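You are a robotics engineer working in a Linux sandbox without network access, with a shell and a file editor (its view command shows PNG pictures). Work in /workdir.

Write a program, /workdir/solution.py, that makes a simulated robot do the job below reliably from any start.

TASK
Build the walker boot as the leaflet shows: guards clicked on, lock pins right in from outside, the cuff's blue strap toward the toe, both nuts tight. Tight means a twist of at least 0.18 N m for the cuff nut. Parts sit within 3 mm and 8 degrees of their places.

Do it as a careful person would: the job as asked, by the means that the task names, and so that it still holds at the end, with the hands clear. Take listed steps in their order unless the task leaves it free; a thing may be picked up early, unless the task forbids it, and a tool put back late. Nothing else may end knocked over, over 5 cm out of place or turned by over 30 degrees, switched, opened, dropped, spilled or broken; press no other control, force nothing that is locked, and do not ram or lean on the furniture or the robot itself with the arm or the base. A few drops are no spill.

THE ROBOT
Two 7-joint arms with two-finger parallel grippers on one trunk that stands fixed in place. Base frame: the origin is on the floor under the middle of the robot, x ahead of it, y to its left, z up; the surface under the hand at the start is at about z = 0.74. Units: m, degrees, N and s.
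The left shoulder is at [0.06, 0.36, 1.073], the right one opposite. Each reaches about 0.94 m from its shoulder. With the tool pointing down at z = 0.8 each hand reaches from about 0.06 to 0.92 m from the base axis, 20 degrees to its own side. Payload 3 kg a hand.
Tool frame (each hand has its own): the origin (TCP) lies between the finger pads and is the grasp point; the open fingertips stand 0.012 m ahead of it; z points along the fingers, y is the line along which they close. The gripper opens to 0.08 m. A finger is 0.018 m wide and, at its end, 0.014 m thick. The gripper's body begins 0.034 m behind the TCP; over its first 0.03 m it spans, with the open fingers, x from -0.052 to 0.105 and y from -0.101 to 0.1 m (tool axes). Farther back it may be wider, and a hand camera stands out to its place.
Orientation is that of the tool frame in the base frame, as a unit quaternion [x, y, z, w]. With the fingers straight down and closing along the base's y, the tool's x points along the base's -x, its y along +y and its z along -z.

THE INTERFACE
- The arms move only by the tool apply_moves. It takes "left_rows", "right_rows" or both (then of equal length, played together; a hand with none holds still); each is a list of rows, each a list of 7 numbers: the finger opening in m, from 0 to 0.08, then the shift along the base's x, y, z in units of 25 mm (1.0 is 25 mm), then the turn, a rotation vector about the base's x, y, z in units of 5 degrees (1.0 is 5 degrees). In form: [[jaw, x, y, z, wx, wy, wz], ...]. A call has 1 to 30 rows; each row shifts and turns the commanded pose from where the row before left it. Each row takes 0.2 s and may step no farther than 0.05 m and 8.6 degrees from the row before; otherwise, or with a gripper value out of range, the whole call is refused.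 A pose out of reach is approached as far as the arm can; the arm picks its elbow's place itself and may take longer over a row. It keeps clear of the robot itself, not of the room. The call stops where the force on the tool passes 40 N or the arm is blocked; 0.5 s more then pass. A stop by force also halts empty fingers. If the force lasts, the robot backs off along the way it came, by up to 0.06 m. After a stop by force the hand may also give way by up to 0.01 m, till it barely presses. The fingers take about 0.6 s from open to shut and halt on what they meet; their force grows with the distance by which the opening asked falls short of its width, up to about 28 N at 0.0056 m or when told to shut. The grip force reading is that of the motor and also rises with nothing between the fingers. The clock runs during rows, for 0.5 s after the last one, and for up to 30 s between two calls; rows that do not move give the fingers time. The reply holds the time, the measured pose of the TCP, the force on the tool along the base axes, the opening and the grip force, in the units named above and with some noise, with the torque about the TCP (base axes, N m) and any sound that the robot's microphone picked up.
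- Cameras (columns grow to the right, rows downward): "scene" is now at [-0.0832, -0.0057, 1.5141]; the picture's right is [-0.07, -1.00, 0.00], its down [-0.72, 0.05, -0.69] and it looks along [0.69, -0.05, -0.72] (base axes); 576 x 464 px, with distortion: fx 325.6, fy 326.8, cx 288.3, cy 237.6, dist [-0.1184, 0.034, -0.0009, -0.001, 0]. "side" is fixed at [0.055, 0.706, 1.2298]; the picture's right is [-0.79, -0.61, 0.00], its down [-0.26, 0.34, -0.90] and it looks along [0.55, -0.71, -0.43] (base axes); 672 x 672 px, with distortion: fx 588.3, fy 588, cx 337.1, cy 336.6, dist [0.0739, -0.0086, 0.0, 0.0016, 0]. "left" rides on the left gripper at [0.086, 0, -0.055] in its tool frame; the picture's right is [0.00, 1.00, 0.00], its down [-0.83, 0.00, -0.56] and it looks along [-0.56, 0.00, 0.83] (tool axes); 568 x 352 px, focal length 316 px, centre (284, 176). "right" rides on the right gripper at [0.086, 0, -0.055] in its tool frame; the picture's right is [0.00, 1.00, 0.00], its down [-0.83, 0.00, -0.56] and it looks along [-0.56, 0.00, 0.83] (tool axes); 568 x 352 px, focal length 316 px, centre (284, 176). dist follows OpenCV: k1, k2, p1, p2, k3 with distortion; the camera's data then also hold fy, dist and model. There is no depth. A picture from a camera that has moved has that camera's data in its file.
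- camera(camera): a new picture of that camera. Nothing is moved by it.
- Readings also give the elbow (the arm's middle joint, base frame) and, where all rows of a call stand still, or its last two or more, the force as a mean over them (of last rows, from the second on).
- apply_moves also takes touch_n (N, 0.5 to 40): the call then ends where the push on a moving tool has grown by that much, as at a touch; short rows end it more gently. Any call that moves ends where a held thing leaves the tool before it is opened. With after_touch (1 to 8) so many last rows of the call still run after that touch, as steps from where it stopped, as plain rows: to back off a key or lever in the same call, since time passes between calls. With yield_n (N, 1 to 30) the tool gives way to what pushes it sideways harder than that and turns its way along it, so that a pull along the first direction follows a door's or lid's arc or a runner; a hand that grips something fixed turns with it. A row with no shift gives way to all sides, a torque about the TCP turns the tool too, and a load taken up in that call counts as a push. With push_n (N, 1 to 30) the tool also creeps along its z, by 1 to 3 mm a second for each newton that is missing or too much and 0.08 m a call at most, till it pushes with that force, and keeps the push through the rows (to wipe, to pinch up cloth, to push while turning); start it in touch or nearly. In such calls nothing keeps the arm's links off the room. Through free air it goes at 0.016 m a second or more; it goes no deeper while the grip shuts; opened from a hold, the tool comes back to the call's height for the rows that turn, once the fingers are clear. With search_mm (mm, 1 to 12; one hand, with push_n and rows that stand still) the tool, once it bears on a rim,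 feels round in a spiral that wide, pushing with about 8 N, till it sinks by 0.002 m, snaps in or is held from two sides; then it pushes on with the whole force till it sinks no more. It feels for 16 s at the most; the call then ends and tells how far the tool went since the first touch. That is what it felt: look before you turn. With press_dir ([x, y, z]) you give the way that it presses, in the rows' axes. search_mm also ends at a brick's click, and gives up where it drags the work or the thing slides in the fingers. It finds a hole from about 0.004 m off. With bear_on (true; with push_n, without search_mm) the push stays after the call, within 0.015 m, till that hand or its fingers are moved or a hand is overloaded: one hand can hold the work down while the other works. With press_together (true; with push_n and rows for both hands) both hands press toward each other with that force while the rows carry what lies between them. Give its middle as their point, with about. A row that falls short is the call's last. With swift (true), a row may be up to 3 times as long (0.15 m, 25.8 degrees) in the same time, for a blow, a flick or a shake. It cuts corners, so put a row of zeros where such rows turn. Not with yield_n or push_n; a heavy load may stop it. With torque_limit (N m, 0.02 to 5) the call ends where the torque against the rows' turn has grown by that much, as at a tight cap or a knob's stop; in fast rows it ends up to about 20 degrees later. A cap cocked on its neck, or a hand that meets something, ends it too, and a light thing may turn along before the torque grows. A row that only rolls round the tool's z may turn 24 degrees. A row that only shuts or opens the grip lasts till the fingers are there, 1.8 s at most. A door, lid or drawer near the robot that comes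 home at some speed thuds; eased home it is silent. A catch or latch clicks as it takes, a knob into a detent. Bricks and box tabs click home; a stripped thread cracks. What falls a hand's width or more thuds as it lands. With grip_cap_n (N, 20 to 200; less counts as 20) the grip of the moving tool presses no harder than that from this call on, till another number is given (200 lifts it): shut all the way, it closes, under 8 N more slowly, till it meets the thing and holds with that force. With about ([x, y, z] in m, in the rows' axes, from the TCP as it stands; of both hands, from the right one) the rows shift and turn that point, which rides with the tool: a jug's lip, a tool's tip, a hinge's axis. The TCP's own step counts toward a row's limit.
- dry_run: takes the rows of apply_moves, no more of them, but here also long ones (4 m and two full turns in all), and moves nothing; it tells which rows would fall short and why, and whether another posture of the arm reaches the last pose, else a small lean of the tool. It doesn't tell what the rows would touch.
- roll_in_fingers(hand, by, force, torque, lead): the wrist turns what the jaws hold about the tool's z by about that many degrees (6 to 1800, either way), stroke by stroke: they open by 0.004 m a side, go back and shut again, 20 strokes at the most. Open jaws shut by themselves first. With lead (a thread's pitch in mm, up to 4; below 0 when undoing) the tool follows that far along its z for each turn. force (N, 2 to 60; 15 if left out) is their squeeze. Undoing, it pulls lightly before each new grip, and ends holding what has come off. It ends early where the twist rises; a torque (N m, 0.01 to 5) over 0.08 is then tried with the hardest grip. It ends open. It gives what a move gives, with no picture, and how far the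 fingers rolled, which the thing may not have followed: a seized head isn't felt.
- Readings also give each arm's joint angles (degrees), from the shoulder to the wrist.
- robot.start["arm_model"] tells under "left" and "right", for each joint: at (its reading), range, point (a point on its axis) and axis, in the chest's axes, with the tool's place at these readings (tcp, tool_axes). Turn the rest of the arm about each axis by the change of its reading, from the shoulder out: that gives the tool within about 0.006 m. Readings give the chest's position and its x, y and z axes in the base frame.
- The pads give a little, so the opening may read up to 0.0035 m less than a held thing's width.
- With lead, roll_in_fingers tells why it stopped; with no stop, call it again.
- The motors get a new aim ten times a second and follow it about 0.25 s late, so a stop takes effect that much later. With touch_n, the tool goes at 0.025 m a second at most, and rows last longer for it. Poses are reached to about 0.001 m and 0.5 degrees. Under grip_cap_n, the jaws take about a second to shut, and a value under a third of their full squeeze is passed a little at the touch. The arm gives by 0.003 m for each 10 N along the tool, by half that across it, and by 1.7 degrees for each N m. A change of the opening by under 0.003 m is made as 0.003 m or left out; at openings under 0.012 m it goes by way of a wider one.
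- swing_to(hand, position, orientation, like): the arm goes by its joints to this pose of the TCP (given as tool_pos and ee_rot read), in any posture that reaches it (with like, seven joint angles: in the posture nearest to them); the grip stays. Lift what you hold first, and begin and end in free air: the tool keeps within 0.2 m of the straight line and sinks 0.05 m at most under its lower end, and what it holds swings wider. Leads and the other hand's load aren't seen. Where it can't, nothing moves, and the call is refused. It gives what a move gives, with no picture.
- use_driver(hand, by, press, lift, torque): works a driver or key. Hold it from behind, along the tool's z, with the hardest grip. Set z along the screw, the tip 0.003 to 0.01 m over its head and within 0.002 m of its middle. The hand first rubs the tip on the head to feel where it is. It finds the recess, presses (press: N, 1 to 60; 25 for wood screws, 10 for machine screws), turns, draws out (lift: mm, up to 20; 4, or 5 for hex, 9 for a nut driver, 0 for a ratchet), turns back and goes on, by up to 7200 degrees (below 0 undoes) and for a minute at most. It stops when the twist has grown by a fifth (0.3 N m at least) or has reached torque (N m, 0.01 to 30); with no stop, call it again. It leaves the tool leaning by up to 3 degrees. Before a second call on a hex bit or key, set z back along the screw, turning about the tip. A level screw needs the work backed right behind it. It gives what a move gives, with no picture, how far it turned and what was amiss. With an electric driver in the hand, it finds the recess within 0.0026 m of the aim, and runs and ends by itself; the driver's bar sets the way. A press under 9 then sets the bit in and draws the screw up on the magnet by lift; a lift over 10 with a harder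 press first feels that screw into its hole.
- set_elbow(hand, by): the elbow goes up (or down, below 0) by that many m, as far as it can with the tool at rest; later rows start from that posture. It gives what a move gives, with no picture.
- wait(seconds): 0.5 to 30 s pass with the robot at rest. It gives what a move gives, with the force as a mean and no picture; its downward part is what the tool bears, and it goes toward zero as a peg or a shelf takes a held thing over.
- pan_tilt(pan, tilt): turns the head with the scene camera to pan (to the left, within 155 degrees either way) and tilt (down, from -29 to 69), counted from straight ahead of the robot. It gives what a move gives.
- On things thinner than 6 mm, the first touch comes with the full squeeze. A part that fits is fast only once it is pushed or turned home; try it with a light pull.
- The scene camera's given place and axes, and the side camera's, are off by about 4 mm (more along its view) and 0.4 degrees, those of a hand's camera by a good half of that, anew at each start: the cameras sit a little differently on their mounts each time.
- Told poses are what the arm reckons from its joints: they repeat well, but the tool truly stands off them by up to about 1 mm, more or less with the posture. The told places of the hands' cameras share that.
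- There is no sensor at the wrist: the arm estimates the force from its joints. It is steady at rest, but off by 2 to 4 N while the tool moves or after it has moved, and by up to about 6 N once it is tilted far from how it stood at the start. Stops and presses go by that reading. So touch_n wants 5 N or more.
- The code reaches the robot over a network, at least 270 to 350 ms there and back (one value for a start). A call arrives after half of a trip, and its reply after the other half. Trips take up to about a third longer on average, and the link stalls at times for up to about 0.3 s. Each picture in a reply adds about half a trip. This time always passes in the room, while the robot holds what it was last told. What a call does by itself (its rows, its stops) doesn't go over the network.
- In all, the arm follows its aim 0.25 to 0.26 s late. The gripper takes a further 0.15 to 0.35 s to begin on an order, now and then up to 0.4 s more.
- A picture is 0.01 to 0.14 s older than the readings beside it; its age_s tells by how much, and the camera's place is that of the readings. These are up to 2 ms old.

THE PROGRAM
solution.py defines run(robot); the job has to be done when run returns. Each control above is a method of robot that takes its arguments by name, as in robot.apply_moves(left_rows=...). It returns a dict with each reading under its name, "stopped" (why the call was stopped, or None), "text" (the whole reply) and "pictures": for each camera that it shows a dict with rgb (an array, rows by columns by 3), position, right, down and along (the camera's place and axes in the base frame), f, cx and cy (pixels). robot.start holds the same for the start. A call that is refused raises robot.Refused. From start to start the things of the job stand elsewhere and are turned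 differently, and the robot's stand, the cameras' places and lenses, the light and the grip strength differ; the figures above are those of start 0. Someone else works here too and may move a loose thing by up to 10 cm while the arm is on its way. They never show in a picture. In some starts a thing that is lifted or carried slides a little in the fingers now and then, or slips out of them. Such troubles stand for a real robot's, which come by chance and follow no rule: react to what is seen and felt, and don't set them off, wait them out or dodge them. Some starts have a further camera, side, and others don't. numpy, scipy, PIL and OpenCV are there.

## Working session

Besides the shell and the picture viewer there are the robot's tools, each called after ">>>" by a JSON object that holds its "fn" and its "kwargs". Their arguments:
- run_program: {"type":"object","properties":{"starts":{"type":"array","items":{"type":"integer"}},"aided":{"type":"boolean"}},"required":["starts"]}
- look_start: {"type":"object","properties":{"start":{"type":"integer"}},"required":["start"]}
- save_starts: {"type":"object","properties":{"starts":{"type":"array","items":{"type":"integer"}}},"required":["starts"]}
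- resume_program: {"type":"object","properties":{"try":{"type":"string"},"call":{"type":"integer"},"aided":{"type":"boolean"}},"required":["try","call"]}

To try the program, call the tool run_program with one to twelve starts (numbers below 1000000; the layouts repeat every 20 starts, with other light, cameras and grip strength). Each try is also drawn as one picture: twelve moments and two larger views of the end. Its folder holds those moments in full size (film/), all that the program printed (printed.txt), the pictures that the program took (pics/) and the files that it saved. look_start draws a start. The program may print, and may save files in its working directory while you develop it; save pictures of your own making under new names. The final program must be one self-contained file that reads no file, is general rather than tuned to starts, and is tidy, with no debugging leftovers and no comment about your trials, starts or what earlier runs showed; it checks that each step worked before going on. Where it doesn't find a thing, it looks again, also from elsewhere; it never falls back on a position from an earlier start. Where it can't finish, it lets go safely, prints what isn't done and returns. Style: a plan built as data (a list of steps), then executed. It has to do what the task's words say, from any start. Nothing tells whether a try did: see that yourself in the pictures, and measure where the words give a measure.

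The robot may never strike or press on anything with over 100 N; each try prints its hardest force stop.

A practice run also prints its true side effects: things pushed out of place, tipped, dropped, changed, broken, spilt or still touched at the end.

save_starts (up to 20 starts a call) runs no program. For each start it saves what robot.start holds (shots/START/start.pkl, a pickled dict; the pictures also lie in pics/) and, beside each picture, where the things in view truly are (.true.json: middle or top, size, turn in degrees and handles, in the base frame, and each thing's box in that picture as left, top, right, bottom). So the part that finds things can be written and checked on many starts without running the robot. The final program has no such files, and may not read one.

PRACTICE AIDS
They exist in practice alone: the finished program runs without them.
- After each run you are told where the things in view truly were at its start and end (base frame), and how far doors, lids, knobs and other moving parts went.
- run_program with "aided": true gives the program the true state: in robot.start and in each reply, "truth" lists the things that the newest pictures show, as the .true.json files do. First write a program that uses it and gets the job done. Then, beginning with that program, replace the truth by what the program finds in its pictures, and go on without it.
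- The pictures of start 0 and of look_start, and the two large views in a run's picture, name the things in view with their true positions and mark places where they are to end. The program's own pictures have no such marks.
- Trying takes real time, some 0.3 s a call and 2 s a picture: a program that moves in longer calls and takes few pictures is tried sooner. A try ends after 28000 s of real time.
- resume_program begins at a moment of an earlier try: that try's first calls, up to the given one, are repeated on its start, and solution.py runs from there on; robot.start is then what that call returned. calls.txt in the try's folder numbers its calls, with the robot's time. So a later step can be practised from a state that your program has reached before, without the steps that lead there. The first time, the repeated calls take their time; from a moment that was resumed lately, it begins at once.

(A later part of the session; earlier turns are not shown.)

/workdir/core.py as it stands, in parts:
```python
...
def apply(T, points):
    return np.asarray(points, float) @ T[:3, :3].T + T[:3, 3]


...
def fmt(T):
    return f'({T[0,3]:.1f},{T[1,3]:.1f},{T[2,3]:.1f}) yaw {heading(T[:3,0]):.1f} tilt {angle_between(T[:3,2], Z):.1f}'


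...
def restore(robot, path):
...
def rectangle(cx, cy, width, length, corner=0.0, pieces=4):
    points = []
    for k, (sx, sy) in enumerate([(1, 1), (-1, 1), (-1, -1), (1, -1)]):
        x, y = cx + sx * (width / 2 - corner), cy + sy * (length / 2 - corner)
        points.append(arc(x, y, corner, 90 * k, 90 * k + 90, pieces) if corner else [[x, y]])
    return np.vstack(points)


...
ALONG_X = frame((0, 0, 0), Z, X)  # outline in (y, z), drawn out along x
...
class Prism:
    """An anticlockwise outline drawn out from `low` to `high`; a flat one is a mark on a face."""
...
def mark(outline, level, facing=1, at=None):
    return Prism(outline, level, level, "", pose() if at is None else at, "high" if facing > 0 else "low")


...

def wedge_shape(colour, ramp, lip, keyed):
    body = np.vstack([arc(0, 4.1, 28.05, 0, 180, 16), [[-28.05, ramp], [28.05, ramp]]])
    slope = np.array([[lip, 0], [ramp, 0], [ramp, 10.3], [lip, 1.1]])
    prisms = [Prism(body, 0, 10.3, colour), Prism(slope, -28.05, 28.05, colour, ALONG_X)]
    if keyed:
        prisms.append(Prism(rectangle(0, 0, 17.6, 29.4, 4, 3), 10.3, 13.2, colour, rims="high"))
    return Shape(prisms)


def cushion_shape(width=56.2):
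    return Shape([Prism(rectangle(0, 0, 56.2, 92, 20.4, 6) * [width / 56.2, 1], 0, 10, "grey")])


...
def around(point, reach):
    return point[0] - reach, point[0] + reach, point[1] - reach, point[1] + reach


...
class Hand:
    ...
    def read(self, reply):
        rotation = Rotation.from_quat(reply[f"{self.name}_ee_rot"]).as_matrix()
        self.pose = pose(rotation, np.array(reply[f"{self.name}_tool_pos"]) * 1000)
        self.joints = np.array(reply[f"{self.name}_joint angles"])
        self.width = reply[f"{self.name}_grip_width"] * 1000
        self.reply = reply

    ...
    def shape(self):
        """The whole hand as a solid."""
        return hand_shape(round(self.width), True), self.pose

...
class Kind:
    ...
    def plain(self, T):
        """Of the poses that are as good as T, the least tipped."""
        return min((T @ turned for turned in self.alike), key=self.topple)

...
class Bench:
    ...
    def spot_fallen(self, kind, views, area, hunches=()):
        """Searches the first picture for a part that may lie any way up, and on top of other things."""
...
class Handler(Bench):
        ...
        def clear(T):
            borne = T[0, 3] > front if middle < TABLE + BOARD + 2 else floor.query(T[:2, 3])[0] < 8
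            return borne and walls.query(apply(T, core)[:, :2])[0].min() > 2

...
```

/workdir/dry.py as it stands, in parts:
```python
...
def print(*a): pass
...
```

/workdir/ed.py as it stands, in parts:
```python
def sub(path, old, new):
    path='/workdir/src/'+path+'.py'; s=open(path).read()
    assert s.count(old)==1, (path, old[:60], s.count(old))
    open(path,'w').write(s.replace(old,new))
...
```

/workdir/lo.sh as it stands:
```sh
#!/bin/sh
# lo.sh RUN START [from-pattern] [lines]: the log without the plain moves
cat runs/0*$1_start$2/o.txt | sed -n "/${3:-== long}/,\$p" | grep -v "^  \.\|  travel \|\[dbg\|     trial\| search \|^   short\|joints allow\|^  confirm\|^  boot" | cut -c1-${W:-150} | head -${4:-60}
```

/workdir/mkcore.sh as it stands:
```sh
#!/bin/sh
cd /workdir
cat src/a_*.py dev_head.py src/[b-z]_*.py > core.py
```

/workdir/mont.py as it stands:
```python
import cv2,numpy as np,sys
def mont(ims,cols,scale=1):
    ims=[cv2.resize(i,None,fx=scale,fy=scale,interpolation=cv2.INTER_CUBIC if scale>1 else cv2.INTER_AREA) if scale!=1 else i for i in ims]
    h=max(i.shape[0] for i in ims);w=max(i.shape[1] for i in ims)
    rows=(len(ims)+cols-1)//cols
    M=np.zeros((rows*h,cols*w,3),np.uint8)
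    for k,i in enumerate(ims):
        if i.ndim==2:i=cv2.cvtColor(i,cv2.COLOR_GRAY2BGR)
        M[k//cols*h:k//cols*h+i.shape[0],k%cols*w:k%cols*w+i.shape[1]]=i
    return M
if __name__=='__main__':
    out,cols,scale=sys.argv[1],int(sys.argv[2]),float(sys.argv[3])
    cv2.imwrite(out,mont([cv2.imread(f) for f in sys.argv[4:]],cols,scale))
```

```bash
cd /workdir && grep -n "dbg.*\(examine\|handover\|drag\)" runs/038_start54/o.txt | head -20; ls runs/038_start54/rec | head -30; grep -n "dbg.*\(examine\)\|  examine" runs/036_start43/o.txt runs/037_start43/o.txt | head -40 | cut -c1-150
```

```text
186:   [dbg 7 drag]
263:   [dbg 9 examine]
264:   [dbg 10 examine]
265:   [dbg 11 examine]
299:   [dbg 13 handover]
300:   [dbg 14 handover]
388:   [dbg 16 examine]
389:   [dbg 17 examine]
390:   [dbg 18 examine]
000_survey.pkl
003_measure.pkl
005_inspect.pkl
008_find.pkl
009_examine.pkl
015_find.pkl
016_examine.pkl
020_measure.pkl
023_measure.pkl
026_measure.pkl
029_measure.pkl
032_measure.pkl
035_measure.pkl
038_measure.pkl
041_measure.pkl
044_measure.pkl
047_measure.pkl
050_measure.pkl
053_measure.pkl
runs/036_start43/o.txt:252:  examine short wedge 0.91 (611.5,-176.0,740.1) yaw -88.3 tilt 0.6
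runs/036_start43/o.txt:253:   [dbg 23 examine]
runs/036_start43/o.txt:254:   [dbg 24 examine]
runs/036_start43/o.txt:255:   [dbg 25 examine]
runs/036_start43/o.txt:338:  examine short wedge 0.82 (605.9,-166.8,739.5) yaw -49.2 tilt 0.4
runs/036_start43/o.txt:339:   [dbg 28 examine]
runs/036_start43/o.txt:340:   [dbg 29 examine]
runs/036_start43/o.txt:341:   [dbg 30 examine]
runs/036_start43/o.txt:423:  examine short wedge 0.81 (605.9,-165.2,739.9) yaw -34.6 tilt 0.7
runs/036_start43/o.txt:424:   [dbg 33 examine]
runs/036_start43/o.txt:425:   [dbg 34 examine]
runs/036_start43/o.txt:426:   [dbg 35 examine]
runs/037_start43/o.txt:125:  examine long wedge 0.71 (620.8,53.6,754.7) yaw 92.2 tilt 179.8
runs/037_start43/o.txt:126:   [dbg 4 examine]
runs/037_start43/o.txt:127:   [dbg 5 examine]
runs/037_start43/o.txt:128:   [dbg 6 examine]
runs/037_start43/o.txt:245:  examine long wedge 0.89 (622.2,53.9,739.7) yaw -87.7 tilt 0.2
runs/037_start43/o.txt:246:   [dbg 11 examine]
runs/037_start43/o.txt:247:   [dbg 12 examine]
runs/037_start43/o.txt:248:   [dbg 13 examine]
runs/037_start43/o.txt:561:  examine heel guard 0.93 (557.8,-296.6,799.5) yaw -79.8 tilt 89.8
runs/037_start43/o.txt:562:   [dbg 36 examine]
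runs/037_start43/o.txt:563:   [dbg 37 examine]
runs/037_start43/o.txt:564:   [dbg 38 examine]
runs/037_start43/o.txt:688:  examine heel guard 0.95 (530.2,79.6,740.0) yaw -145.6 tilt 0.2
runs/037_start43/o.txt:689:   [dbg 43 examine]
runs/037_start43/o.txt:690:   [dbg 44 examine]
runs/037_start43/o.txt:691:   [dbg 45 examine]
runs/037_start43/o.txt:865:  examine toe guard 0.90 (564.5,88.3,766.1) yaw 151.6 tilt 179.9
runs/037_start43/o.txt:866:   [dbg 57 examine]
runs/037_start43/o.txt:867:   [dbg 58 examine]
runs/037_start43/o.txt:868:   [dbg 59 examine]
runs/037_start43/o.txt:1011:  examine toe guard 0.94 (563.8,89.1,740.3) yaw -26.7 tilt 0.1
runs/037_start43/o.txt:1012:   [dbg 64 examine]
runs/037_start43/o.txt:1013:   [dbg 65 examine]
runs/037_start43/o.txt:1014:   [dbg 66 examine]
```

```bash
cd /workdir && cat src/b_shape.py src/d_vision.py
```

```text
# ---------------------------------------------------------------- shapes

def arc(cx, cy, radius, start, end, pieces):
    a = np.radians(np.linspace(start, end, pieces + 1))
    return np.column_stack([cx + radius * np.cos(a), cy + radius * np.sin(a)])


def circle(cx, cy, radius, pieces=24):
    return arc(cx, cy, radius, 0, 360, pieces)[:-1]


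def rectangle(cx, cy, width, length, corner=0.0, pieces=4):
    points = []
    for k, (sx, sy) in enumerate([(1, 1), (-1, 1), (-1, -1), (1, -1)]):
        x, y = cx + sx * (width / 2 - corner), cy + sy * (length / 2 - corner)
        points.append(arc(x, y, corner, 90 * k, 90 * k + 90, pieces) if corner else [[x, y]])
    return np.vstack(points)


def spread(length, step):
    """Evenly spread shares of a length, at most `step` apart."""
    n = max(1, int(np.ceil(length / step - 0.01)))
    return (np.arange(n) + 0.5) / n


ALONG_X = frame((0, 0, 0), Z, X)  # outline in (y, z), drawn out along x


@dataclass
class Prism:
    """An anticlockwise outline drawn out from `low` to `high`; a flat one is a mark on a face."""
    outline: np.ndarray
    low: float
    high: float
    colour: str = ""
    frame: np.ndarray = field(default_factory=pose)
    rims: str = "both"  # which of its rims show as edges: both, high or low

    def rim(self, step):
        """Points along the outline, with its direction and outward normal at each."""
        sides = np.roll(self.outline, -1, 0) - self.outline
        shares = [spread(length, step) for length in np.linalg.norm(sides, axis=1)]
        side = np.repeat(np.arange(len(sides)), [len(s) for s in shares])
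        along = np.column_stack([unit(sides[side]), np.zeros(len(side))])
        return self.outline[side] + sides[side] * np.concatenate(shares)[:, None], along, np.cross(along, Z)

    def edges(self, step):
        """Points on the edges: place, direction, the two faces' normals, and whether it is a crease."""
        xy, along, out = self.rim(step)
        rows = []
        for name, z, up in (("high", self.high, Z), ("low", self.low, -Z)):
            if self.rims in ("both", name):
                cap = np.tile(up, (len(xy), 1))
                rows.append((np.column_stack([xy, np.full(len(xy), z)]), along, cap,
                             out if self.high > self.low else cap, np.ones(len(xy), bool)))
        after = self.rim(np.inf)[2]
        before = np.roll(after, 1, 0)
        for share in spread(self.high - self.low, step) if self.high > self.low else ():
            z = np.full(len(after), self.low + (self.high - self.low) * share)
            rows.append((np.column_stack([self.outline, z]), np.tile(Z, (len(z), 1)), before, after,
                         (before * after).sum(1) < 0.75))
        p, t, n1, n2, crease = (np.concatenate(c) for c in zip(*rows))
        R = self.frame[:3, :3].T
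        return apply(self.frame, p), t @ R, n1 @ R, n2 @ R, crease

    def skin(self, step):
        """Points spread over the faces, and their normals."""
        lo, hi = self.outline.min(0), self.outline.max(0)
        axes = [lo[k] + (hi[k] - lo[k]) * spread(hi[k] - lo[k], step) for k in (0, 1)]
        xy = np.stack(np.meshgrid(*axes), -1).reshape(-1, 2)
        xy = xy[self.covers(xy)]
        rim, _, out = self.rim(step)
        layers = [(xy, self.high, np.tile(Z, (len(xy), 1))), (xy, self.low, np.tile(-Z, (len(xy), 1)))]
        layers += [(rim, self.low + (self.high - self.low) * s, out) for s in spread(self.high - self.low, step)]
        points = np.vstack([np.column_stack([p, np.full(len(p), z)]) for p, z, _ in layers])
        return apply(self.frame, points), np.vstack([n for _, _, n in layers]) @ self.frame[:3, :3].T

    def covers(self, xy):
        a, b = self.outline, np.roll(self.outline, -1, 0)
        x, y = xy[:, :1], xy[:, 1:2]
        straddles = (a[:, 1] > y) != (b[:, 1] > y)
        rise = np.where(a[:, 1] == b[:, 1], 1.0, b[:, 1] - a[:, 1])
        return (straddles & (x < a[:, 0] + (y - a[:, 1]) * (b[:, 0] - a[:, 0]) / rise)).sum(1) % 2 == 1

    def hides(self, points, eye):
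        """Which points this prism hides from the eye."""
        hidden = np.zeros(len(points), bool)
        if self.high <= self.low:
            return hidden
        back = inv(self.frame)
        p = apply(back, points)
        d = apply(back, eye) - p
        d[np.abs(d) < 1e-9] = 1e-9
        lo, hi = np.r_[self.outline.min(0), self.low], np.r_[self.outline.max(0), self.high]
        t0, t1 = (lo - p) / d, (hi - p) / d
        near = np.flatnonzero(np.maximum(np.minimum(t0, t1).max(1), 0) < np.minimum(np.maximum(t0, t1).min(1), 1))
        if not len(near):
            return hidden
        p, d = p[near], d[near]
        a, e = self.outline, np.roll(self.outline, -1, 0) - self.outline
        det = d[:, :1] * e[:, 1] - d[:, 1:2] * e[:, 0]
        det[np.abs(det) < 1e-12] = 1e-12
        wx, wy = a[:, 0] - p[:, :1], a[:, 1] - p[:, 1:2]
        t, s = (wx * e[:, 1] - wy * e[:, 0]) / det, (wx * d[:, 1:2] - wy * d[:, :1]) / det
        z = p[:, 2:] + t * d[:, 2:]
        hit = ((t > 0) & (t < 1) & (s >= 0) & (s <= 1) & (z > self.low) & (z < self.high)).any(1)
        for level in (self.low, self.high):
            t = (level - p[:, 2]) / d[:, 2]
            hit |= (t > 0) & (t < 1) & self.covers(p[:, :2] + t[:, None] * d[:, :2])
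        hidden[near] = hit
        return hidden


def mark(outline, level, facing=1, at=None):
    return Prism(outline, level, level, "", pose() if at is None else at, "high" if facing > 0 else "low")


class Shape:
    """A thing as a set of prisms, with points along its edges and over its faces."""

    def __init__(self, prisms, step=2.5):
        self.prisms = prisms
        columns = zip(*(p.edges(step) for p in prisms))
        self.points, self.tangents, self.normal1, self.normal2, self.crease = map(np.concatenate, columns)
        skins = [(*p.skin(2 * step), p.colour) for p in prisms if p.high > p.low]
        self.skin, self.skin_normal = (np.vstack([s[k] for s in skins]) for k in (0, 1))
        self.skin_colour = np.concatenate([np.full(len(s[0]), s[2]) for s in skins])
        self.cloud = np.vstack([self.points[self.crease], self.skin])
        self.middle = (self.points.min(0) + self.points.max(0)) / 2
        self.radius = np.linalg.norm(self.points - self.middle, axis=1).max()

    def hides(self, points, eye):
        hidden = np.zeros(len(points), bool)
        ray = unit(eye - points)
        if len(points) and np.linalg.norm(np.cross(self.middle - points, ray), axis=1).min() < self.radius:
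            for prism in self.prisms:
                hidden |= prism.hides(points, eye)
        return hidden

    def contains(self, points):
        inside = np.zeros(len(points), bool)
        for prism in self.prisms:
            p = apply(inv(prism.frame), points)
            level = (p[:, 2] > prism.low) & (p[:, 2] < prism.high)
            inside[level] |= prism.covers(p[level, :2])
        return inside

    def seen_from(self, eye):
        """Indices of the edge points that show from the eye."""
        ray = unit(eye - self.points)
        front1, front2 = (self.normal1 * ray).sum(1), (self.normal2 * ray).sum(1)
        shows = np.where(self.crease, np.maximum(front1, front2) > 0.12, (front1 > 0) != (front2 > 0))
        i = np.flatnonzero(shows)
        lifted = self.points[i] + 0.2 * unit(self.normal1[i] + self.normal2[i]) + 0.3 * ray[i]
        return i[~self.hides(lifted, eye)]

    def faces_seen_from(self, eye):
        """Indices of the face points that show from the eye."""
        i = np.flatnonzero((self.skin_normal * unit(eye - self.skin)).sum(1) > 0.3)
        return i[~self.hides(self.skin[i] + 0.3 * self.skin_normal[i], eye)]


def overlap(shape, T, solids):
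    """What share of a shape would be inside the table or the solids."""
    core = apply(T, shape.skin - 2 * shape.skin_normal)
    return np.any([core[:, 2] < TABLE - 3] + [other.contains(apply(inv(U), core)) for other, U in solids], 0).mean()


# ---------------------------------------------------------------- seeing

COLOURS = {  # against the table's white: log(red / green), log(blue / green), their tolerance, and the range of green
    "grey": (0.0, 0.02, 0.15, 0, 9), "dark": (0.0, 0.02, 0.22, 0, 0.75), "wood": (0.22, -0.34, 0.16, 0, 9),
    "blue": (-0.45, 0.48, 0.3, 0, 9), "green": (-0.48, -0.5, 0.27, 0, 9), "yellow": (0.17, -0.9, 0.3, 0, 9),
    "red": (1.1, 0.0, 0.5, 0, 9), "paper": (0.03, -0.04, 0.1, 0.75, 9), "ink": (0.0, 0.0, 0.5, 0, 0.75)}

EDGE_SAMPLES, FACE_SAMPLES = 90, 36


def sample(image, uv, method=cv2.INTER_LINEAR):
    return cv2.remap(image, uv[..., 0].astype(np.float32), uv[..., 1].astype(np.float32), method)


def white_of(rgb):
    """The colour of the table in a picture that shows much of it."""
    pixels = cv2.resize(rgb, None, fx=0.25, fy=0.25, interpolation=cv2.INTER_AREA).reshape(-1, 3) + 1.0
    pixels = pixels[pixels.min(1) > np.percentile(pixels.min(1), 50)]
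    tint = np.log(pixels[:, [0, 2]] / pixels[:, 1:2])
    crowd = (np.abs(tint[::8, None] - tint[None]).max(2) < 0.02).sum(1)
    return np.median(pixels[np.abs(tint - tint[::8][crowd.argmax()]).max(1) < 0.03], 0)


def camera_pose(picture):
    return frame(np.array(picture["position"]) * 1000, picture["down"], picture["along"])


class View:
    """A picture and its camera; `hands` are the shapes and poses of the hands in front of it."""

    def __init__(self, picture, white=None):
        rgb, self.f = picture["rgb"], picture["f"]
        self.centre = np.array([picture["cx"], picture["cy"]]) - 0.5
        if "dist" in picture:
            lens = np.array([[self.f, 0, self.centre[0]], [0, picture["fy"], self.centre[1]], [0, 0, 1]])
            rgb = cv2.undistort(rgb, lens, np.array(picture["dist"]), None, lens * [[1] * 3, [1, self.f / picture["fy"], 1], [1] * 3])
        self.told = self.pose = camera_pose(picture)
        self.white = white_of(rgb) if white is None else white
        self.image = cv2.GaussianBlur(np.sqrt(rgb.astype(np.float32) * 128), (0, 0), 0.55)
        self.size = np.array(rgb.shape[1::-1])
        self.hands = []
        self.rgb = rgb
        self._likeness = {}

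    def pixels(self, local):
        return self.f * local[..., :2] / np.maximum(local[..., 2:], 1.0) + self.centre

    def coarseness(self, local):
        """How many pixels count as one: close by, a shape's own errors outweigh the picture's."""
        return np.maximum(1, 0.6 * self.f / local[:, 2])

    def footprint(self, area):
        """The part of an area (x0, x1, y0, y1) of the table that lies within the picture's corners."""
        corners = np.array([[0, 0], [1, 0], [0, 1], [1, 1]]) * self.size
        rays = unit(np.column_stack([(corners - self.centre) / self.f, np.ones(4)])) @ self.pose[:3, :3].T
        drop = self.pose[2, 3] - TABLE
        corners = self.pose[:2, 3] + rays[:, :2] * drop / np.maximum(-rays[:, 2:], drop / 2000)
        return np.clip(np.column_stack([corners.min(0), corners.max(0)]), *np.reshape(area, (2, 2)).T[..., None]).ravel()

    def shows(self, points, camera, blockers, border=2):
        """Which of these points lie in the picture with nothing in front of them."""
        local = apply(inv(camera), points)
        uv = self.pixels(local)
        ok = (local[:, 2] > 30) & (uv > border).all(1) & (uv < self.size - 1 - border).all(1)
        for shape, T in self.hands + blockers:
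            back = inv(T)
            ok[ok] = ~shape.hides(apply(back, points[ok]), apply(back, camera[:3, 3]))
        return ok

    def free_of(self, solids):
        """A picture that is 0 where the solids show and 1 elsewhere."""
        free = np.ones(self.size[::-1], np.uint8)
        for shape, T in solids + self.hands:
            for prism in shape.prisms:
                M = inv(self.pose) @ T @ prism.frame
                rims = [apply(M, np.insert(prism.outline, 2, z, 1)) for z in (prism.low, prism.high)]
                if min(rim[:, 2].min() for rim in rims) > 5:
                    low, high = (self.pixels(rim).round().astype(np.int32) for rim in rims)
                    for polygon in (low, high, *np.stack([low, high, np.roll(high, 1, 0), np.roll(low, 1, 0)], 1)):
                        cv2.fillPoly(free, [polygon], 0)
        return cv2.erode(free, np.ones((3, 3))).astype(np.float32)

    def free_of_edges(self, solids):
        """A picture that is 0 along the solids' edges and 1 elsewhere."""
        free = self.free_of([])
        for shape, T in solids:
            local = apply(inv(self.pose) @ T, shape.points[shape.seen_from(apply(inv(T), self.pose[:3, 3]))])
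            for u, v in self.pixels(local[local[:, 2] > 30]).round().astype(int):
                cv2.circle(free, (int(u), int(v)), 1, 0, -1)
        return free

    def likeness(self, colour):
        """For each pixel, how well it has that colour, from 0 to 1."""
        if colour not in self._likeness:
            rgb = (cv2.GaussianBlur(self.rgb.astype(np.float32), (0, 0), 0.8) + 6) / (self.white + 6).astype(np.float32)
            a, b, tolerance, low, high = COLOURS[colour]
            off = np.hypot(np.log(rgb[..., 0] / rgb[..., 1]) - a, np.log(rgb[..., 2] / rgb[..., 1]) - b)
            bright = np.clip(0.5 + 5 * np.minimum(rgb[..., 1] - (low or -1), high - rgb[..., 1]), 0, 1)
            like = np.clip(2 - 1.3 * off / tolerance, 0, 1) * bright
            self._likeness[colour] = like.astype(np.float32)
        return self._likeness[colour]

    def edges_near(self, shape, T, camera, blockers, reach):
        """Looks across each visible edge point of a shape for the picture's edge.

        Gives the points, the edge's normal in the picture, the pixel found and a weight (0 for none).
        """
        M = inv(camera) @ T
        i = shape.seen_from(inv(M)[:3, 3])
        i = i[self.shows(apply(T, shape.points[i]), camera, blockers)]
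        local = apply(M, shape.points[i])
        uv = self.pixels(local)
        along = self.pixels(local + shape.tangents[i] @ M[:3, :3].T) - uv
        keep = np.linalg.norm(along, axis=1) > 0.2 * self.f / local[:, 2]
        i, uv, along = i[keep], uv[keep], unit(along[keep])
        normal = along[:, ::-1] * [1, -1]
        if not len(i):
            return shape.points[i], normal, uv, np.zeros(0)
        reach = round(reach * np.median(self.coarseness(local)))
        steps = np.arange(-reach - 1, reach + 1.01, 0.5)
        line = uv[:, None] + normal[:, None] * steps[None, :, None]
        lines = [sample(self.image, line + side * along[:, None], cv2.INTER_CUBIC) for side in (-1.2, 0, 1.2)]
        mean = sum(lines) / 3
        slope = np.linalg.norm(mean[:, 2:] - mean[:, :-2], axis=2)
        skew = np.linalg.norm(lines[2] - lines[0], axis=2)[:, 2:-2] / 2.4
        inside = ((line > 1) & (line < self.size - 2)).all(2)[:, 2:-2]
        top = slope[:, 1:-1]
        peak = (top >= slope[:, :-2]) & (top > slope[:, 2:]) & (top > 2.5) & (skew < 0.5 * top) & inside
        merit = peak * np.sqrt(np.minimum(top, 30)) * np.exp(-0.5 * (steps[2:-2] / (0.8 * reach)) ** 2)
        row, j = np.arange(len(i)), merit.argmax(1)
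        a, b, c = slope[row, j], slope[row, j + 1], slope[row, j + 2]
        offset = steps[j + 2] + np.clip(0.25 * (a - c) / np.minimum(a - 2 * b + c, -1e-6), -0.5, 0.5)
        return shape.points[i], normal, uv + normal * offset[:, None], peak[row, j] * np.clip(b / 12, 0, 1)


@dataclass(eq=False)
class Slack:
    """The freedom of a pose in a fit: a shift and a turn about `pivot`, each likely within its sigma."""
    sigma: tuple
    pivot: np.ndarray = field(default_factory=pose)
    value: np.ndarray = field(default_factory=lambda: np.zeros(6))

    def motion(self):
        return self.pivot @ twist(self.value) @ inv(self.pivot)


@dataclass(eq=False)
class Match:
    """A shape being fitted to pictures, and how many of its edge points each picture should show and does show."""
    shape: Shape
    guess: np.ndarray
    slack: Slack
    tally: dict = field(default_factory=dict)

    @classmethod
    def free(cls, shape, guess, sigma):
        return cls(shape, guess, Slack(sigma, shift(*apply(guess, shape.middle))))

    def share(self, *views):
        due, found = np.sum([self.tally[view] for view in views or self.tally], 0)
        return float(found / (due + 5))

    def evidence(self):
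        """How many more of its edge points speak for it than against it."""
        return sum(2 * found - due for due, found in self.tally.values())

    @property
    def pose(self):
        return self.slack.motion() @ self.guess


def fit(matches, views, blockers=(), reaches=(6, 4, 3, 2, 2), cameras=None):
    """Moves the matches, and the cameras that have a slack, till the shapes' edges lie on the pictures' edges."""
    cameras = cameras or {}
    slacks = list(dict.fromkeys([m.slack for m in matches] + list(cameras.values())))
    columns = {s: slice(6 * k, 6 * k + 6) for k, s in enumerate(slacks)}
    firmness = 1 / np.concatenate([s.sigma for s in slacks]) ** 2
    for reach in reaches:
        slopes, misses, weights, owners = [], [], [], []
        for view in views:
            camera = view.pose @ cameras[view].motion() if view in cameras else view.pose
            for m in matches:
                others = list(blockers) + [(o.shape, o.pose) for o in matches if o is not m]
                points, normal, found, weight = view.edges_near(m.shape, m.pose, camera, others, reach)
                world = apply(m.pose, points)
                local = apply(inv(camera), world)
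                normal = normal / view.coarseness(local)[:, None]
                pull = view.f / local[:, 2:] * np.column_stack([normal, -(normal * local[:, :2]).sum(1) / local[:, 2]])
                J = np.zeros((len(points), len(firmness)))
                pivot = m.slack.pivot
                turned = pull @ camera[:3, :3].T @ pivot[:3, :3]
                arm = apply(inv(pivot), world) - m.slack.value[:3]
                J[:, columns[m.slack]] = np.hstack([turned, np.radians(np.cross(arm, turned))])
                if view in cameras:
                    J[:, columns[cameras[view]]] = -np.hstack([pull, np.radians(np.cross(local, pull))])
                slopes.append(J)
                misses.append(((view.pixels(local) - found) * normal).sum(1))
                weights.append(weight)
                owners.append((m, view))
        J, miss, weight = np.vstack(slopes), np.concatenate(misses), np.concatenate(weights)
        value, step = np.concatenate([s.value for s in slacks]), np.zeros(len(firmness))
        for width in np.linspace(reach, max(0.7, reach / 3), 6):
            w = weight / (1 + ((miss + J @ step) / width) ** 2) ** 2
            step = -np.linalg.solve(J.T @ (J * w[:, None]) + np.diag(firmness), J.T @ (w * miss) + firmness * value)
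        for s in slacks:
            s.value = s.value + step[columns[s]]
    hit = (weight > 0) & (np.abs(miss + J @ step) < 0.9)
    for (m, view), hits in zip(owners, np.split(hit, np.cumsum([len(w) for w in weights]))):
        m.tally[view] = len(hits), int(hits.sum())


def best_fit(matches, views, blockers, reaches, camera_sigma=None):
    """Fits several guesses at one thing, and gives the one that the pictures bear out best."""
    for match in matches:
        fit([match], views, blockers, reaches, {view: Slack(camera_sigma) for view in views if camera_sigma})
    return max(matches, key=Match.evidence)


def colour_share(shape, T, views, blockers=()):
    """How much of a shape's visible faces have their colour in the pictures (the worst colour counts half)."""
    found = {}
    for view in views:
        i = shape.faces_seen_from(apply(inv(T), view.pose[:3, 3]))
        i = i[view.shows(apply(T, shape.skin[i]), view.pose, list(blockers))]
        for colour in set(shape.skin_colour[i]):
            uv = view.pixels(apply(inv(view.pose) @ T, shape.skin[i[shape.skin_colour[i] == colour]]))
            found.setdefault(colour, []).extend(sample(view.likeness(colour), uv[None])[0])
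    if not found:
        return 0.0
    vivid = [np.mean(v) for colour, v in found.items() if colour not in ("grey", "dark") and len(v) > 5]
    overall = np.mean(np.concatenate(list(found.values())))
    return float((overall + min(vivid + [overall])) / 2)


def around(point, reach):
    return point[0] - reach, point[0] + reach, point[1] - reach, point[1] + reach


def outline_of(shape, rest):
    """A shape that lies as `rest` does, seen from above: points on its edges and faces, and what shows at each."""
    eye = apply(inv(rest), apply(rest, shape.middle) + 2000 * Z)
    edge = shape.seen_from(eye)
    edge = edge[np.abs(shape.tangents[edge] @ rest[2, :3]) < 0.6]
    edge = edge[np.linspace(0, len(edge) - 1, EDGE_SAMPLES).astype(int)]
    face = shape.faces_seen_from(eye)
    groups = [face[shape.skin_colour[face] == colour] for colour in sorted(set(shape.skin_colour[face]))]
    face = np.concatenate([group[np.linspace(0, len(group) - 1, FACE_SAMPLES // len(groups)).astype(int)] for group in groups])
    directions = shape.tangents[edge] @ rest[:3, :3].T
    slants = np.degrees(np.arctan2(directions[:, 1], directions[:, 0])) + 90
    return apply(rest, np.vstack([shape.points[edge], shape.skin[face]])), slants, list(shape.skin_colour[face])


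def search(shape, rests, yaws, view, free, area, keep):
    """Likely poses of a shape that lies as one of `rests` does in `area`: up to `keep` for each side that is up.

    The `free` part of the picture is redrawn from above at the heights of the shape's
    edges, and the shape's outline and colours are slid over it at each yaw.
    """
    area = view.footprint(area)
    if min(area[1::2] - area[::2]) < 20:
        return []
    cell = float(np.clip(shape.radius / 28, 1.3, 4.0))
    pad = int(shape.radius / cell) + 2
    xs, ys = (np.arange(lo - pad * cell, hi + pad * cell, cell) for lo, hi in (area[:2], area[2:]))
    nx, ny = len(xs) - 2 * pad, len(ys) - 2 * pad
    top = apply(rests[0], shape.points)[:, 2].max()

    @cache
    def redrawn(level):
        to_camera = inv(view.pose).astype(np.float32)
        local = xs[:, None, None] * to_camera[:3, 0] + ys[:, None] * to_camera[:3, 1] + apply(to_camera, (top + 6 * level) * Z)
        uv = view.pixels(local)
        image = cv2.GaussianBlur(sample(view.image, uv), (0, 0), 0.7)
        gx, gy = cv2.Sobel(image, -1, 0, 1) / 8, cv2.Sobel(image, -1, 1, 0) / 8
        a, b = (gx * gx - gy * gy).sum(2), 2 * (gx * gy).sum(2)
        size = np.hypot(a, b) + 1e-6
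        inside = cv2.erode(sample(free, uv), np.ones((3, 3)))
        return uv, inside, a / size, b / size, inside * size / (size + 16)

    @cache
    def layer(level, feature):
        """How well each place shows a colour, or an edge in one of twelve directions."""
        uv, inside, a, b, strength = redrawn(level)
        if isinstance(feature, str):
            return sample(view.likeness(feature), uv) * inside * np.float32(0.4 / FACE_SAMPLES)
        twice = np.radians(feature * 30.0)
        agree = np.maximum(0, a * float(np.cos(twice)) + b * float(np.sin(twice))) ** 2
        return cv2.GaussianBlur(cv2.dilate(agree * strength, np.ones((3, 3))), (0, 0), 0.8) * np.float32(0.6 / EDGE_SAMPLES)

    peaks = []
    for rest in rests:
        rest = shift(*-apply(rest, shape.middle)[:2]) @ rest
        points, slants, colours = outline_of(shape, rest)
        levels = np.round((points[:, 2] - top) / 6).astype(int).tolist()
        for yaw in yaws:
            spin = turn(Z, yaw)
            offsets = (pad + np.round(apply(spin, points)[:, :2] / cell).astype(int)).tolist()
            features = (np.round((slants + yaw) / 15).astype(int) % 12).tolist() + colours
            score = np.zeros((nx, ny), np.float32)
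            for (i, j), level, feature in zip(offsets, levels, features):
                score += layer(level, feature)[i:i + nx, j:j + ny]
            i, j = np.nonzero((score >= cv2.dilate(score, np.ones((9, 9)))) & (score > 0.4))
            peaks += [(score[i[k], j[k]], shift(xs[i[k] + pad], ys[j[k] + pad]) @ spin @ rest)
                      for k in np.argsort(-score[i, j])[:3]]
    best = []
    for _, T in sorted(peaks, key=lambda peak: -peak[0])[:4000]:
        alike = [U for U in best if U[2, :3] @ T[2, :3] > 0.75]
        if len(alike) < keep and all(np.linalg.norm(apply(T - U, shape.middle)) > 8 * cell or gap(T, U)[1] > 25 for U in alike):
            best.append(T)
    return best
```

```bash
cd /workdir && python3 mont.py v/a.png 2 0.7 runs/038_start54/dbg/009.jpg runs/038_start54/dbg/016.jpg runs/038_start54/dbg/017.jpg runs/037_start43/dbg/004.jpg
```

```text
(no output)
```

View /workdir/v/a.png

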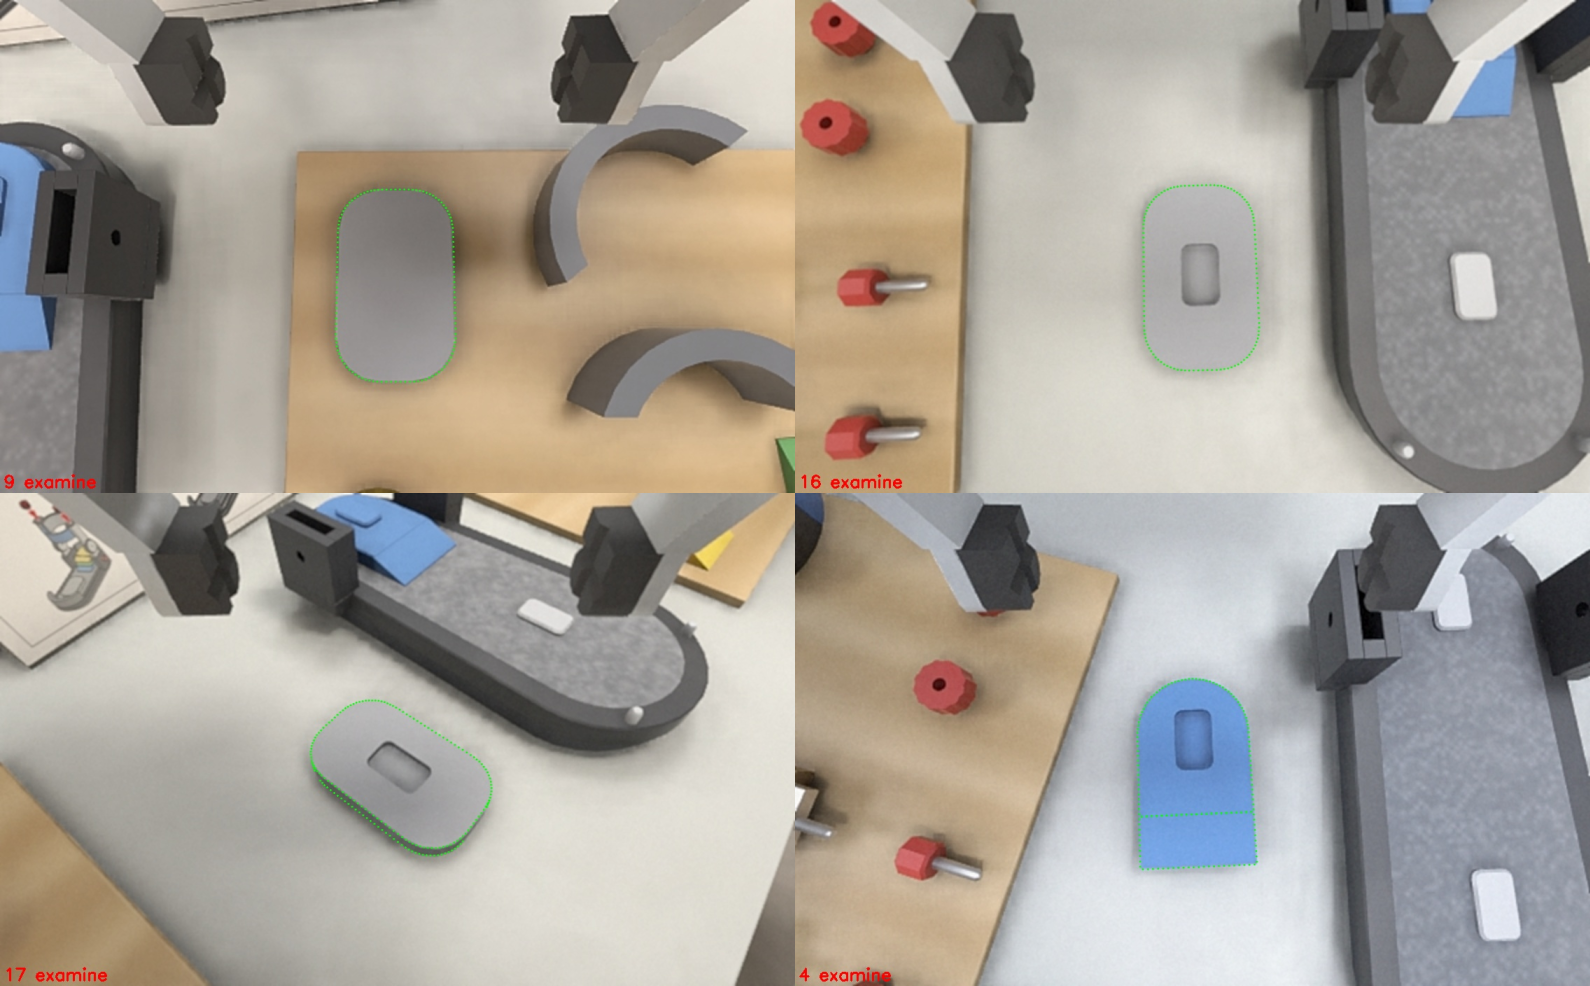

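```bash
cd /workdir && export OMP_NUM_THREADS=1 OPENBLAS_NUM_THREADS=1 && cat ed.py && python3 - <<'E'
from ed import *
sub('c_models','''def wedge_shape(colour, ramp, lip, keyed):''','''POCKET = mark(rectangle(0, 0, 18.6, 30.6, 4.3, 3), 0, -1)  # under each wedge and the cushion


def wedge_shape(colour, ramp, lip, keyed):''')
sub('c_models','''Prism(slope, -28.05, 28.05, colour, ALONG_X)]''','''Prism(slope, -28.05, 28.05, colour, ALONG_X), POCKET]''')
sub('c_models','''[width / 56.2, 1], 0, 10, "grey")])''','''[width / 56.2, 1], 0, 10, "grey"), POCKET])''')
E
sh mkcore.sh; cat > t14.py <<'E'
"""offline examine on recordings"""
import sys,glob
exec(open('/workdir/core.py').read())
V='-v' in sys.argv
L=[]
def log(*a): L.append(' '.join(map(str,a)))
class R:
    class Refused(Exception): pass
def one(f):
    b=restore(R(),f); k,T,views=b._extra; part=b.parts[k]; kind=part.kind
    if part is b.sole: return ''
    L.clear()
    m,U=b.spot_fallen(kind,views,around(apply(T,kind.shape.middle),30),[T])
    n=len(kind.rolls)+3
    return f"{f[5:]} {kind.name} {m:.2f} {fmt(kind.plain(U))}  w: "+' '.join(l.split('weight ')[1].split()[0]+'/'+l.split('tilt ')[1].split('.')[0] for l in L[-n:])
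from multiprocessing import Pool
fs=sorted(sum((glob.glob(a) for a in sys.argv[1:] if a!='-v'),[]))
with Pool(2) as P:
    for r in P.imap(one,fs): print(r,flush=True)
E
time python3 t14.py 'runs/03[678]*/rec/*_examine.pkl'
```

```text
def sub(path, old, new):
    path='/workdir/src/'+path+'.py'; s=open(path).read()
    assert s.count(old)==1, (path, old[:60], s.count(old))
    open(path,'w').write(s.replace(old,new))
def between(path, a, b, new):
    path='/workdir/src/'+path+'.py'; s=open(path).read(); assert s.count(a)==1,(a,s.count(a)); i=s.index(a); j=s.index(b,i) if b else len(s)
    open(path,'w').write(s[:i]+new+s[j:])
036_start43/rec/023_examine.pkl short wedge 0.91 (611.5,-176.0,740.1) yaw -88.3 tilt 0.6  w: 21.4/0 3.0/176 11.2/179 3.2/11
036_start43/rec/028_examine.pkl short wedge 0.82 (605.9,-166.8,739.5) yaw -49.2 tilt 0.4  w: 17.7/0 2.8/177 10.7/179 2.7/14
036_start43/rec/033_examine.pkl short wedge 0.81 (605.9,-165.2,739.9) yaw -34.6 tilt 0.7  w: 17.3/0 3.3/175 10.7/171 3.5/14
037_start43/rec/004_examine.pkl long wedge 0.75 (620.8,53.6,754.7) yaw 92.2 tilt 179.8  w: 17.9/179 4.5/0 11.5/1 5.0/179
037_start43/rec/011_examine.pkl long wedge 0.89 (622.2,53.9,739.7) yaw -87.7 tilt 0.2  w: 23.2/0 4.6/179 16.0/179 4.3/1
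037_start43/rec/036_examine.pkl heel guard 0.93 (557.8,-296.6,799.5) yaw -79.8 tilt 89.8  w: 23.5/89 23.5/89 23.5/89 23.5/89 23.5/89 3.2/103 22.6/90 3.2/75
037_start43/rec/043_examine.pkl heel guard 0.95 (530.2,79.6,740.0) yaw -145.6 tilt 0.2  w: 22.1/0 22.0/0 22.1/0 22.1/0 22.0/0 0.8/173 19.6/179 0.9/7
037_start43/rec/057_examine.pkl toe guard 0.90 (564.5,88.3,766.1) yaw 151.6 tilt 179.9  w: 22.2/179 22.2/179 22.3/179 22.2/179 22.2/179 0.4/14 21.2/0 0.9/166
037_start43/rec/064_examine.pkl toe guard 0.94 (563.8,89.1,740.3) yaw -26.7 tilt 0.1  w: 22.4/0 22.4/0 22.4/0 22.4/0 22.3/0 0.2/171 19.9/179 0.1/6
038_start45/rec/024_examine.pkl heel guard 0.82 (698.0,-121.4,792.4) yaw -136.3 tilt 89.8  w: 19.3/89 19.3/89 19.4/89 19.4/89 19.3/89 3.5/94 18.6/90 2.8/84
038_start45/rec/031_examine.pkl heel guard 0.94 (540.3,108.1,740.5) yaw -150.0 tilt 0.2  w: 21.4/0 21.4/0 21.4/0 21.4/0 21.4/0 1.0/173 19.0/179 1.0/5
038_start46/rec/048_examine.pkl lock pin 0.72 (432.9,168.0,756.6) yaw -87.3 tilt 0.1  w: 14.5/0 14.5/179 0.5/163 0.5/16
038_start47/rec/090_examine.pkl cuff 0.65 (672.4,236.6,744.7) yaw -56.4 tilt 5.7  w: 26.5/5 26.5/5 26.4/5 26.4/5 26.4/5 4.3/172 14.6/174 6.6/5
038_start48/rec/077_examine.pkl lock pin 0.63 (476.8,320.0,760.2) yaw 95.3 tilt 16.8  w: 12.0/16 12.0/163 0.5/161 0.5/18
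038_start49/rec/063_examine.pkl lock pin 0.69 (553.3,85.9,756.7) yaw -101.4 tilt 0.9  w: 13.4/0 13.4/179 0.4/158 0.4/21
038_start50/rec/004_examine.pkl long wedge 0.90 (499.4,-306.5,747.7) yaw -84.1 tilt 0.2  w: 23.8/0 5.1/179 15.9/179 4.8/0
038_start50/rec/019_examine.pkl middle wedge 0.81 (428.3,-511.4,739.8) yaw 177.1 tilt 0.3  w: 19.7/0 3.7/175 13.1/179 4.3/1
038_start54/rec/009_examine.pkl cushion 0.81 (529.5,-263.4,748.3) yaw 90.0 tilt 0.1  w: 16.3/0 13.3/179 13.3/179 16.3/0
038_start54/rec/016_examine.pkl cushion 0.77 (424.3,38.1,750.9) yaw 91.4 tilt 179.5  w: 13.4/0 16.6/179 16.6/179 13.4/0
real	1m11.818s
user	2m15.498s
sys	0m0.397s
```

```bash
cd /workdir && W=200 sh lo.sh 38 51 "== left upright" 48
```

```text
== left upright
  choose upright: left grip 8 twin [  0.   0. 180.] cost 1.50 q [ 35.  11.   6. 145. -50.  54. -18.] [  28.   21.    7.  113.   65.   51. -119.]
  measure held [0.86, 0.63] [186, 358] [ 0.29 -0.2   0.44  0.65 -0.62  0.28]
  spiral 0.6
  spiral 1.1
  spiral 1.6
  spiral 2.1
  spiral 2.6
!! TROUBLE the upright does not enter its seat
  choose upright: left grip 8 twin [  0.   0. 180.] cost 1.38 q [ 35.  11.   6. 145. -49.  54. -19.] [  28.   21.    7.  113.   65.   51. -119.]
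  measure held [0.93, 0.84] [186, 363] [-0.7  -0.24  1.42  0.39 -0.9  -0.02]
   795 left apply [7] {'touch_n': 12} [529.4 -81.4 889.8] off [0. 0. 0.] F [-0.7, 2.4, 1.2] w 31.8 TOUCH 6 
!! TROUBLE the upright sticks on its way down
  choose upright: left grip 8 twin [  0.   0. 180.] cost 1.27 q [ 36.  11.   6. 145. -49.  55. -20.] [  28.   21.    7.  113.   65.   51. -119.]
  measure held [0.93, 0.71] [186, 359] [-0.05 -0.19  0.78  0.74 -0.52  0.36]
  spiral 0.6
  spiral 1.1
  spiral 1.6
  spiral 2.1
  spiral 2.6
!! TROUBLE the upright does not enter its seat
  choose upright: left grip 8 twin [  0.   0. 180.] cost 1.54 q [ 35.  11.   6. 145. -50.  54. -20.] [  28.   21.    7.  113.   65.   51. -119.]
  measure held [0.92, 0.78] [186, 360] [-0.15 -0.17  1.14  0.72 -0.59  0.44]
  spiral 0.6
  spiral 1.1
  spiral 1.6
  spiral 2.1
  inspect upright off [0.13 0.47 0.62] share [0.78, 0.78, 0.58, 0.78] [(253, 186), (316, 260)] colour 0.97
## checkpoint 8 call 466 sim 1035 real 1703 in calls 1623
== left lock pin
  choose lock pin: right grip 4 twin [-30.   0.   0.] cost 2.26 q [ 57.  46.   4.  79. -12.  78. -13.] [ 30.  49.   3.  79.   2.  90. -47.]
  measure held [0.87, 0.7] [130, 22] [ 1.43 -0.32 -0.59 -0.02  0.55 -0.16]
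  measure held [0.85, 0.53] [54, 31] [-1.56 -0.06  0.89 -0.02 -1.26 -0.01]
  inspect lock pin off [9.5  1.24 1.54] share [0.34, 0.58, 0.58, 0.56] [(157, 67), (112, 87)] colour 0.97
  poise left 15 0.76 23
  poise right 31 1.22 14
   1135 left apply [25, 25] {'touch_n': 32} [544.6 -48.8 793.7] off [0. 0. 0.] F [1.7, 3.5, 1.1] w 0.0 TOUCH 14 
   1135 right apply [25, 25] {'touch_n': 32} [ 489.8 -216.6  796. ] off [0. 0. 0.] F [-2.7, -0.4, -1.8] w 0.0 TOUCH 14 
  span [array([-97.07,  82.68,  53.47]), array([79.45, 81.35, 55.7 ])]
  inspect lock pin off [5.12 1.12 2.42] share [0.55, 0.48, 0.44, 0.48] [(90, 52), (0, 0)] colour 1.00
  inspect lock pin off [0.65 0.44 2.17] share [0.73, 0.74, 0.73, 0.76] [(91, 66), (90, 69)] colour 0.79
## checkpoint 9 call 527 sim 1169 real 1899 in calls 1810
== right lock pin
  choose lock pin: left grip 4 twin [-30.   0.   0.] cost 3.72 q [ 23.  -7.   4. 166.  63.  28.  45.] [ 64.  53.  -1.  78. -46.  59. -10.]
  measure held [0.79, 0.49] [132, 32] [ 0.61 -0.23 -0.95 -0.12  0.93  0.09]
  measure held [0.74, 0.61] [67, 36] [-0.57 -0.14  0.52 -0.04  0.22 -0.06]
  inspect lock pin off [9.12 1.27 2.94] share [0.22, 0.65, 0.65, 0.64] [(112, 73), (146, 99)] colour 0.93
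  poise right 32 1.04 21
```

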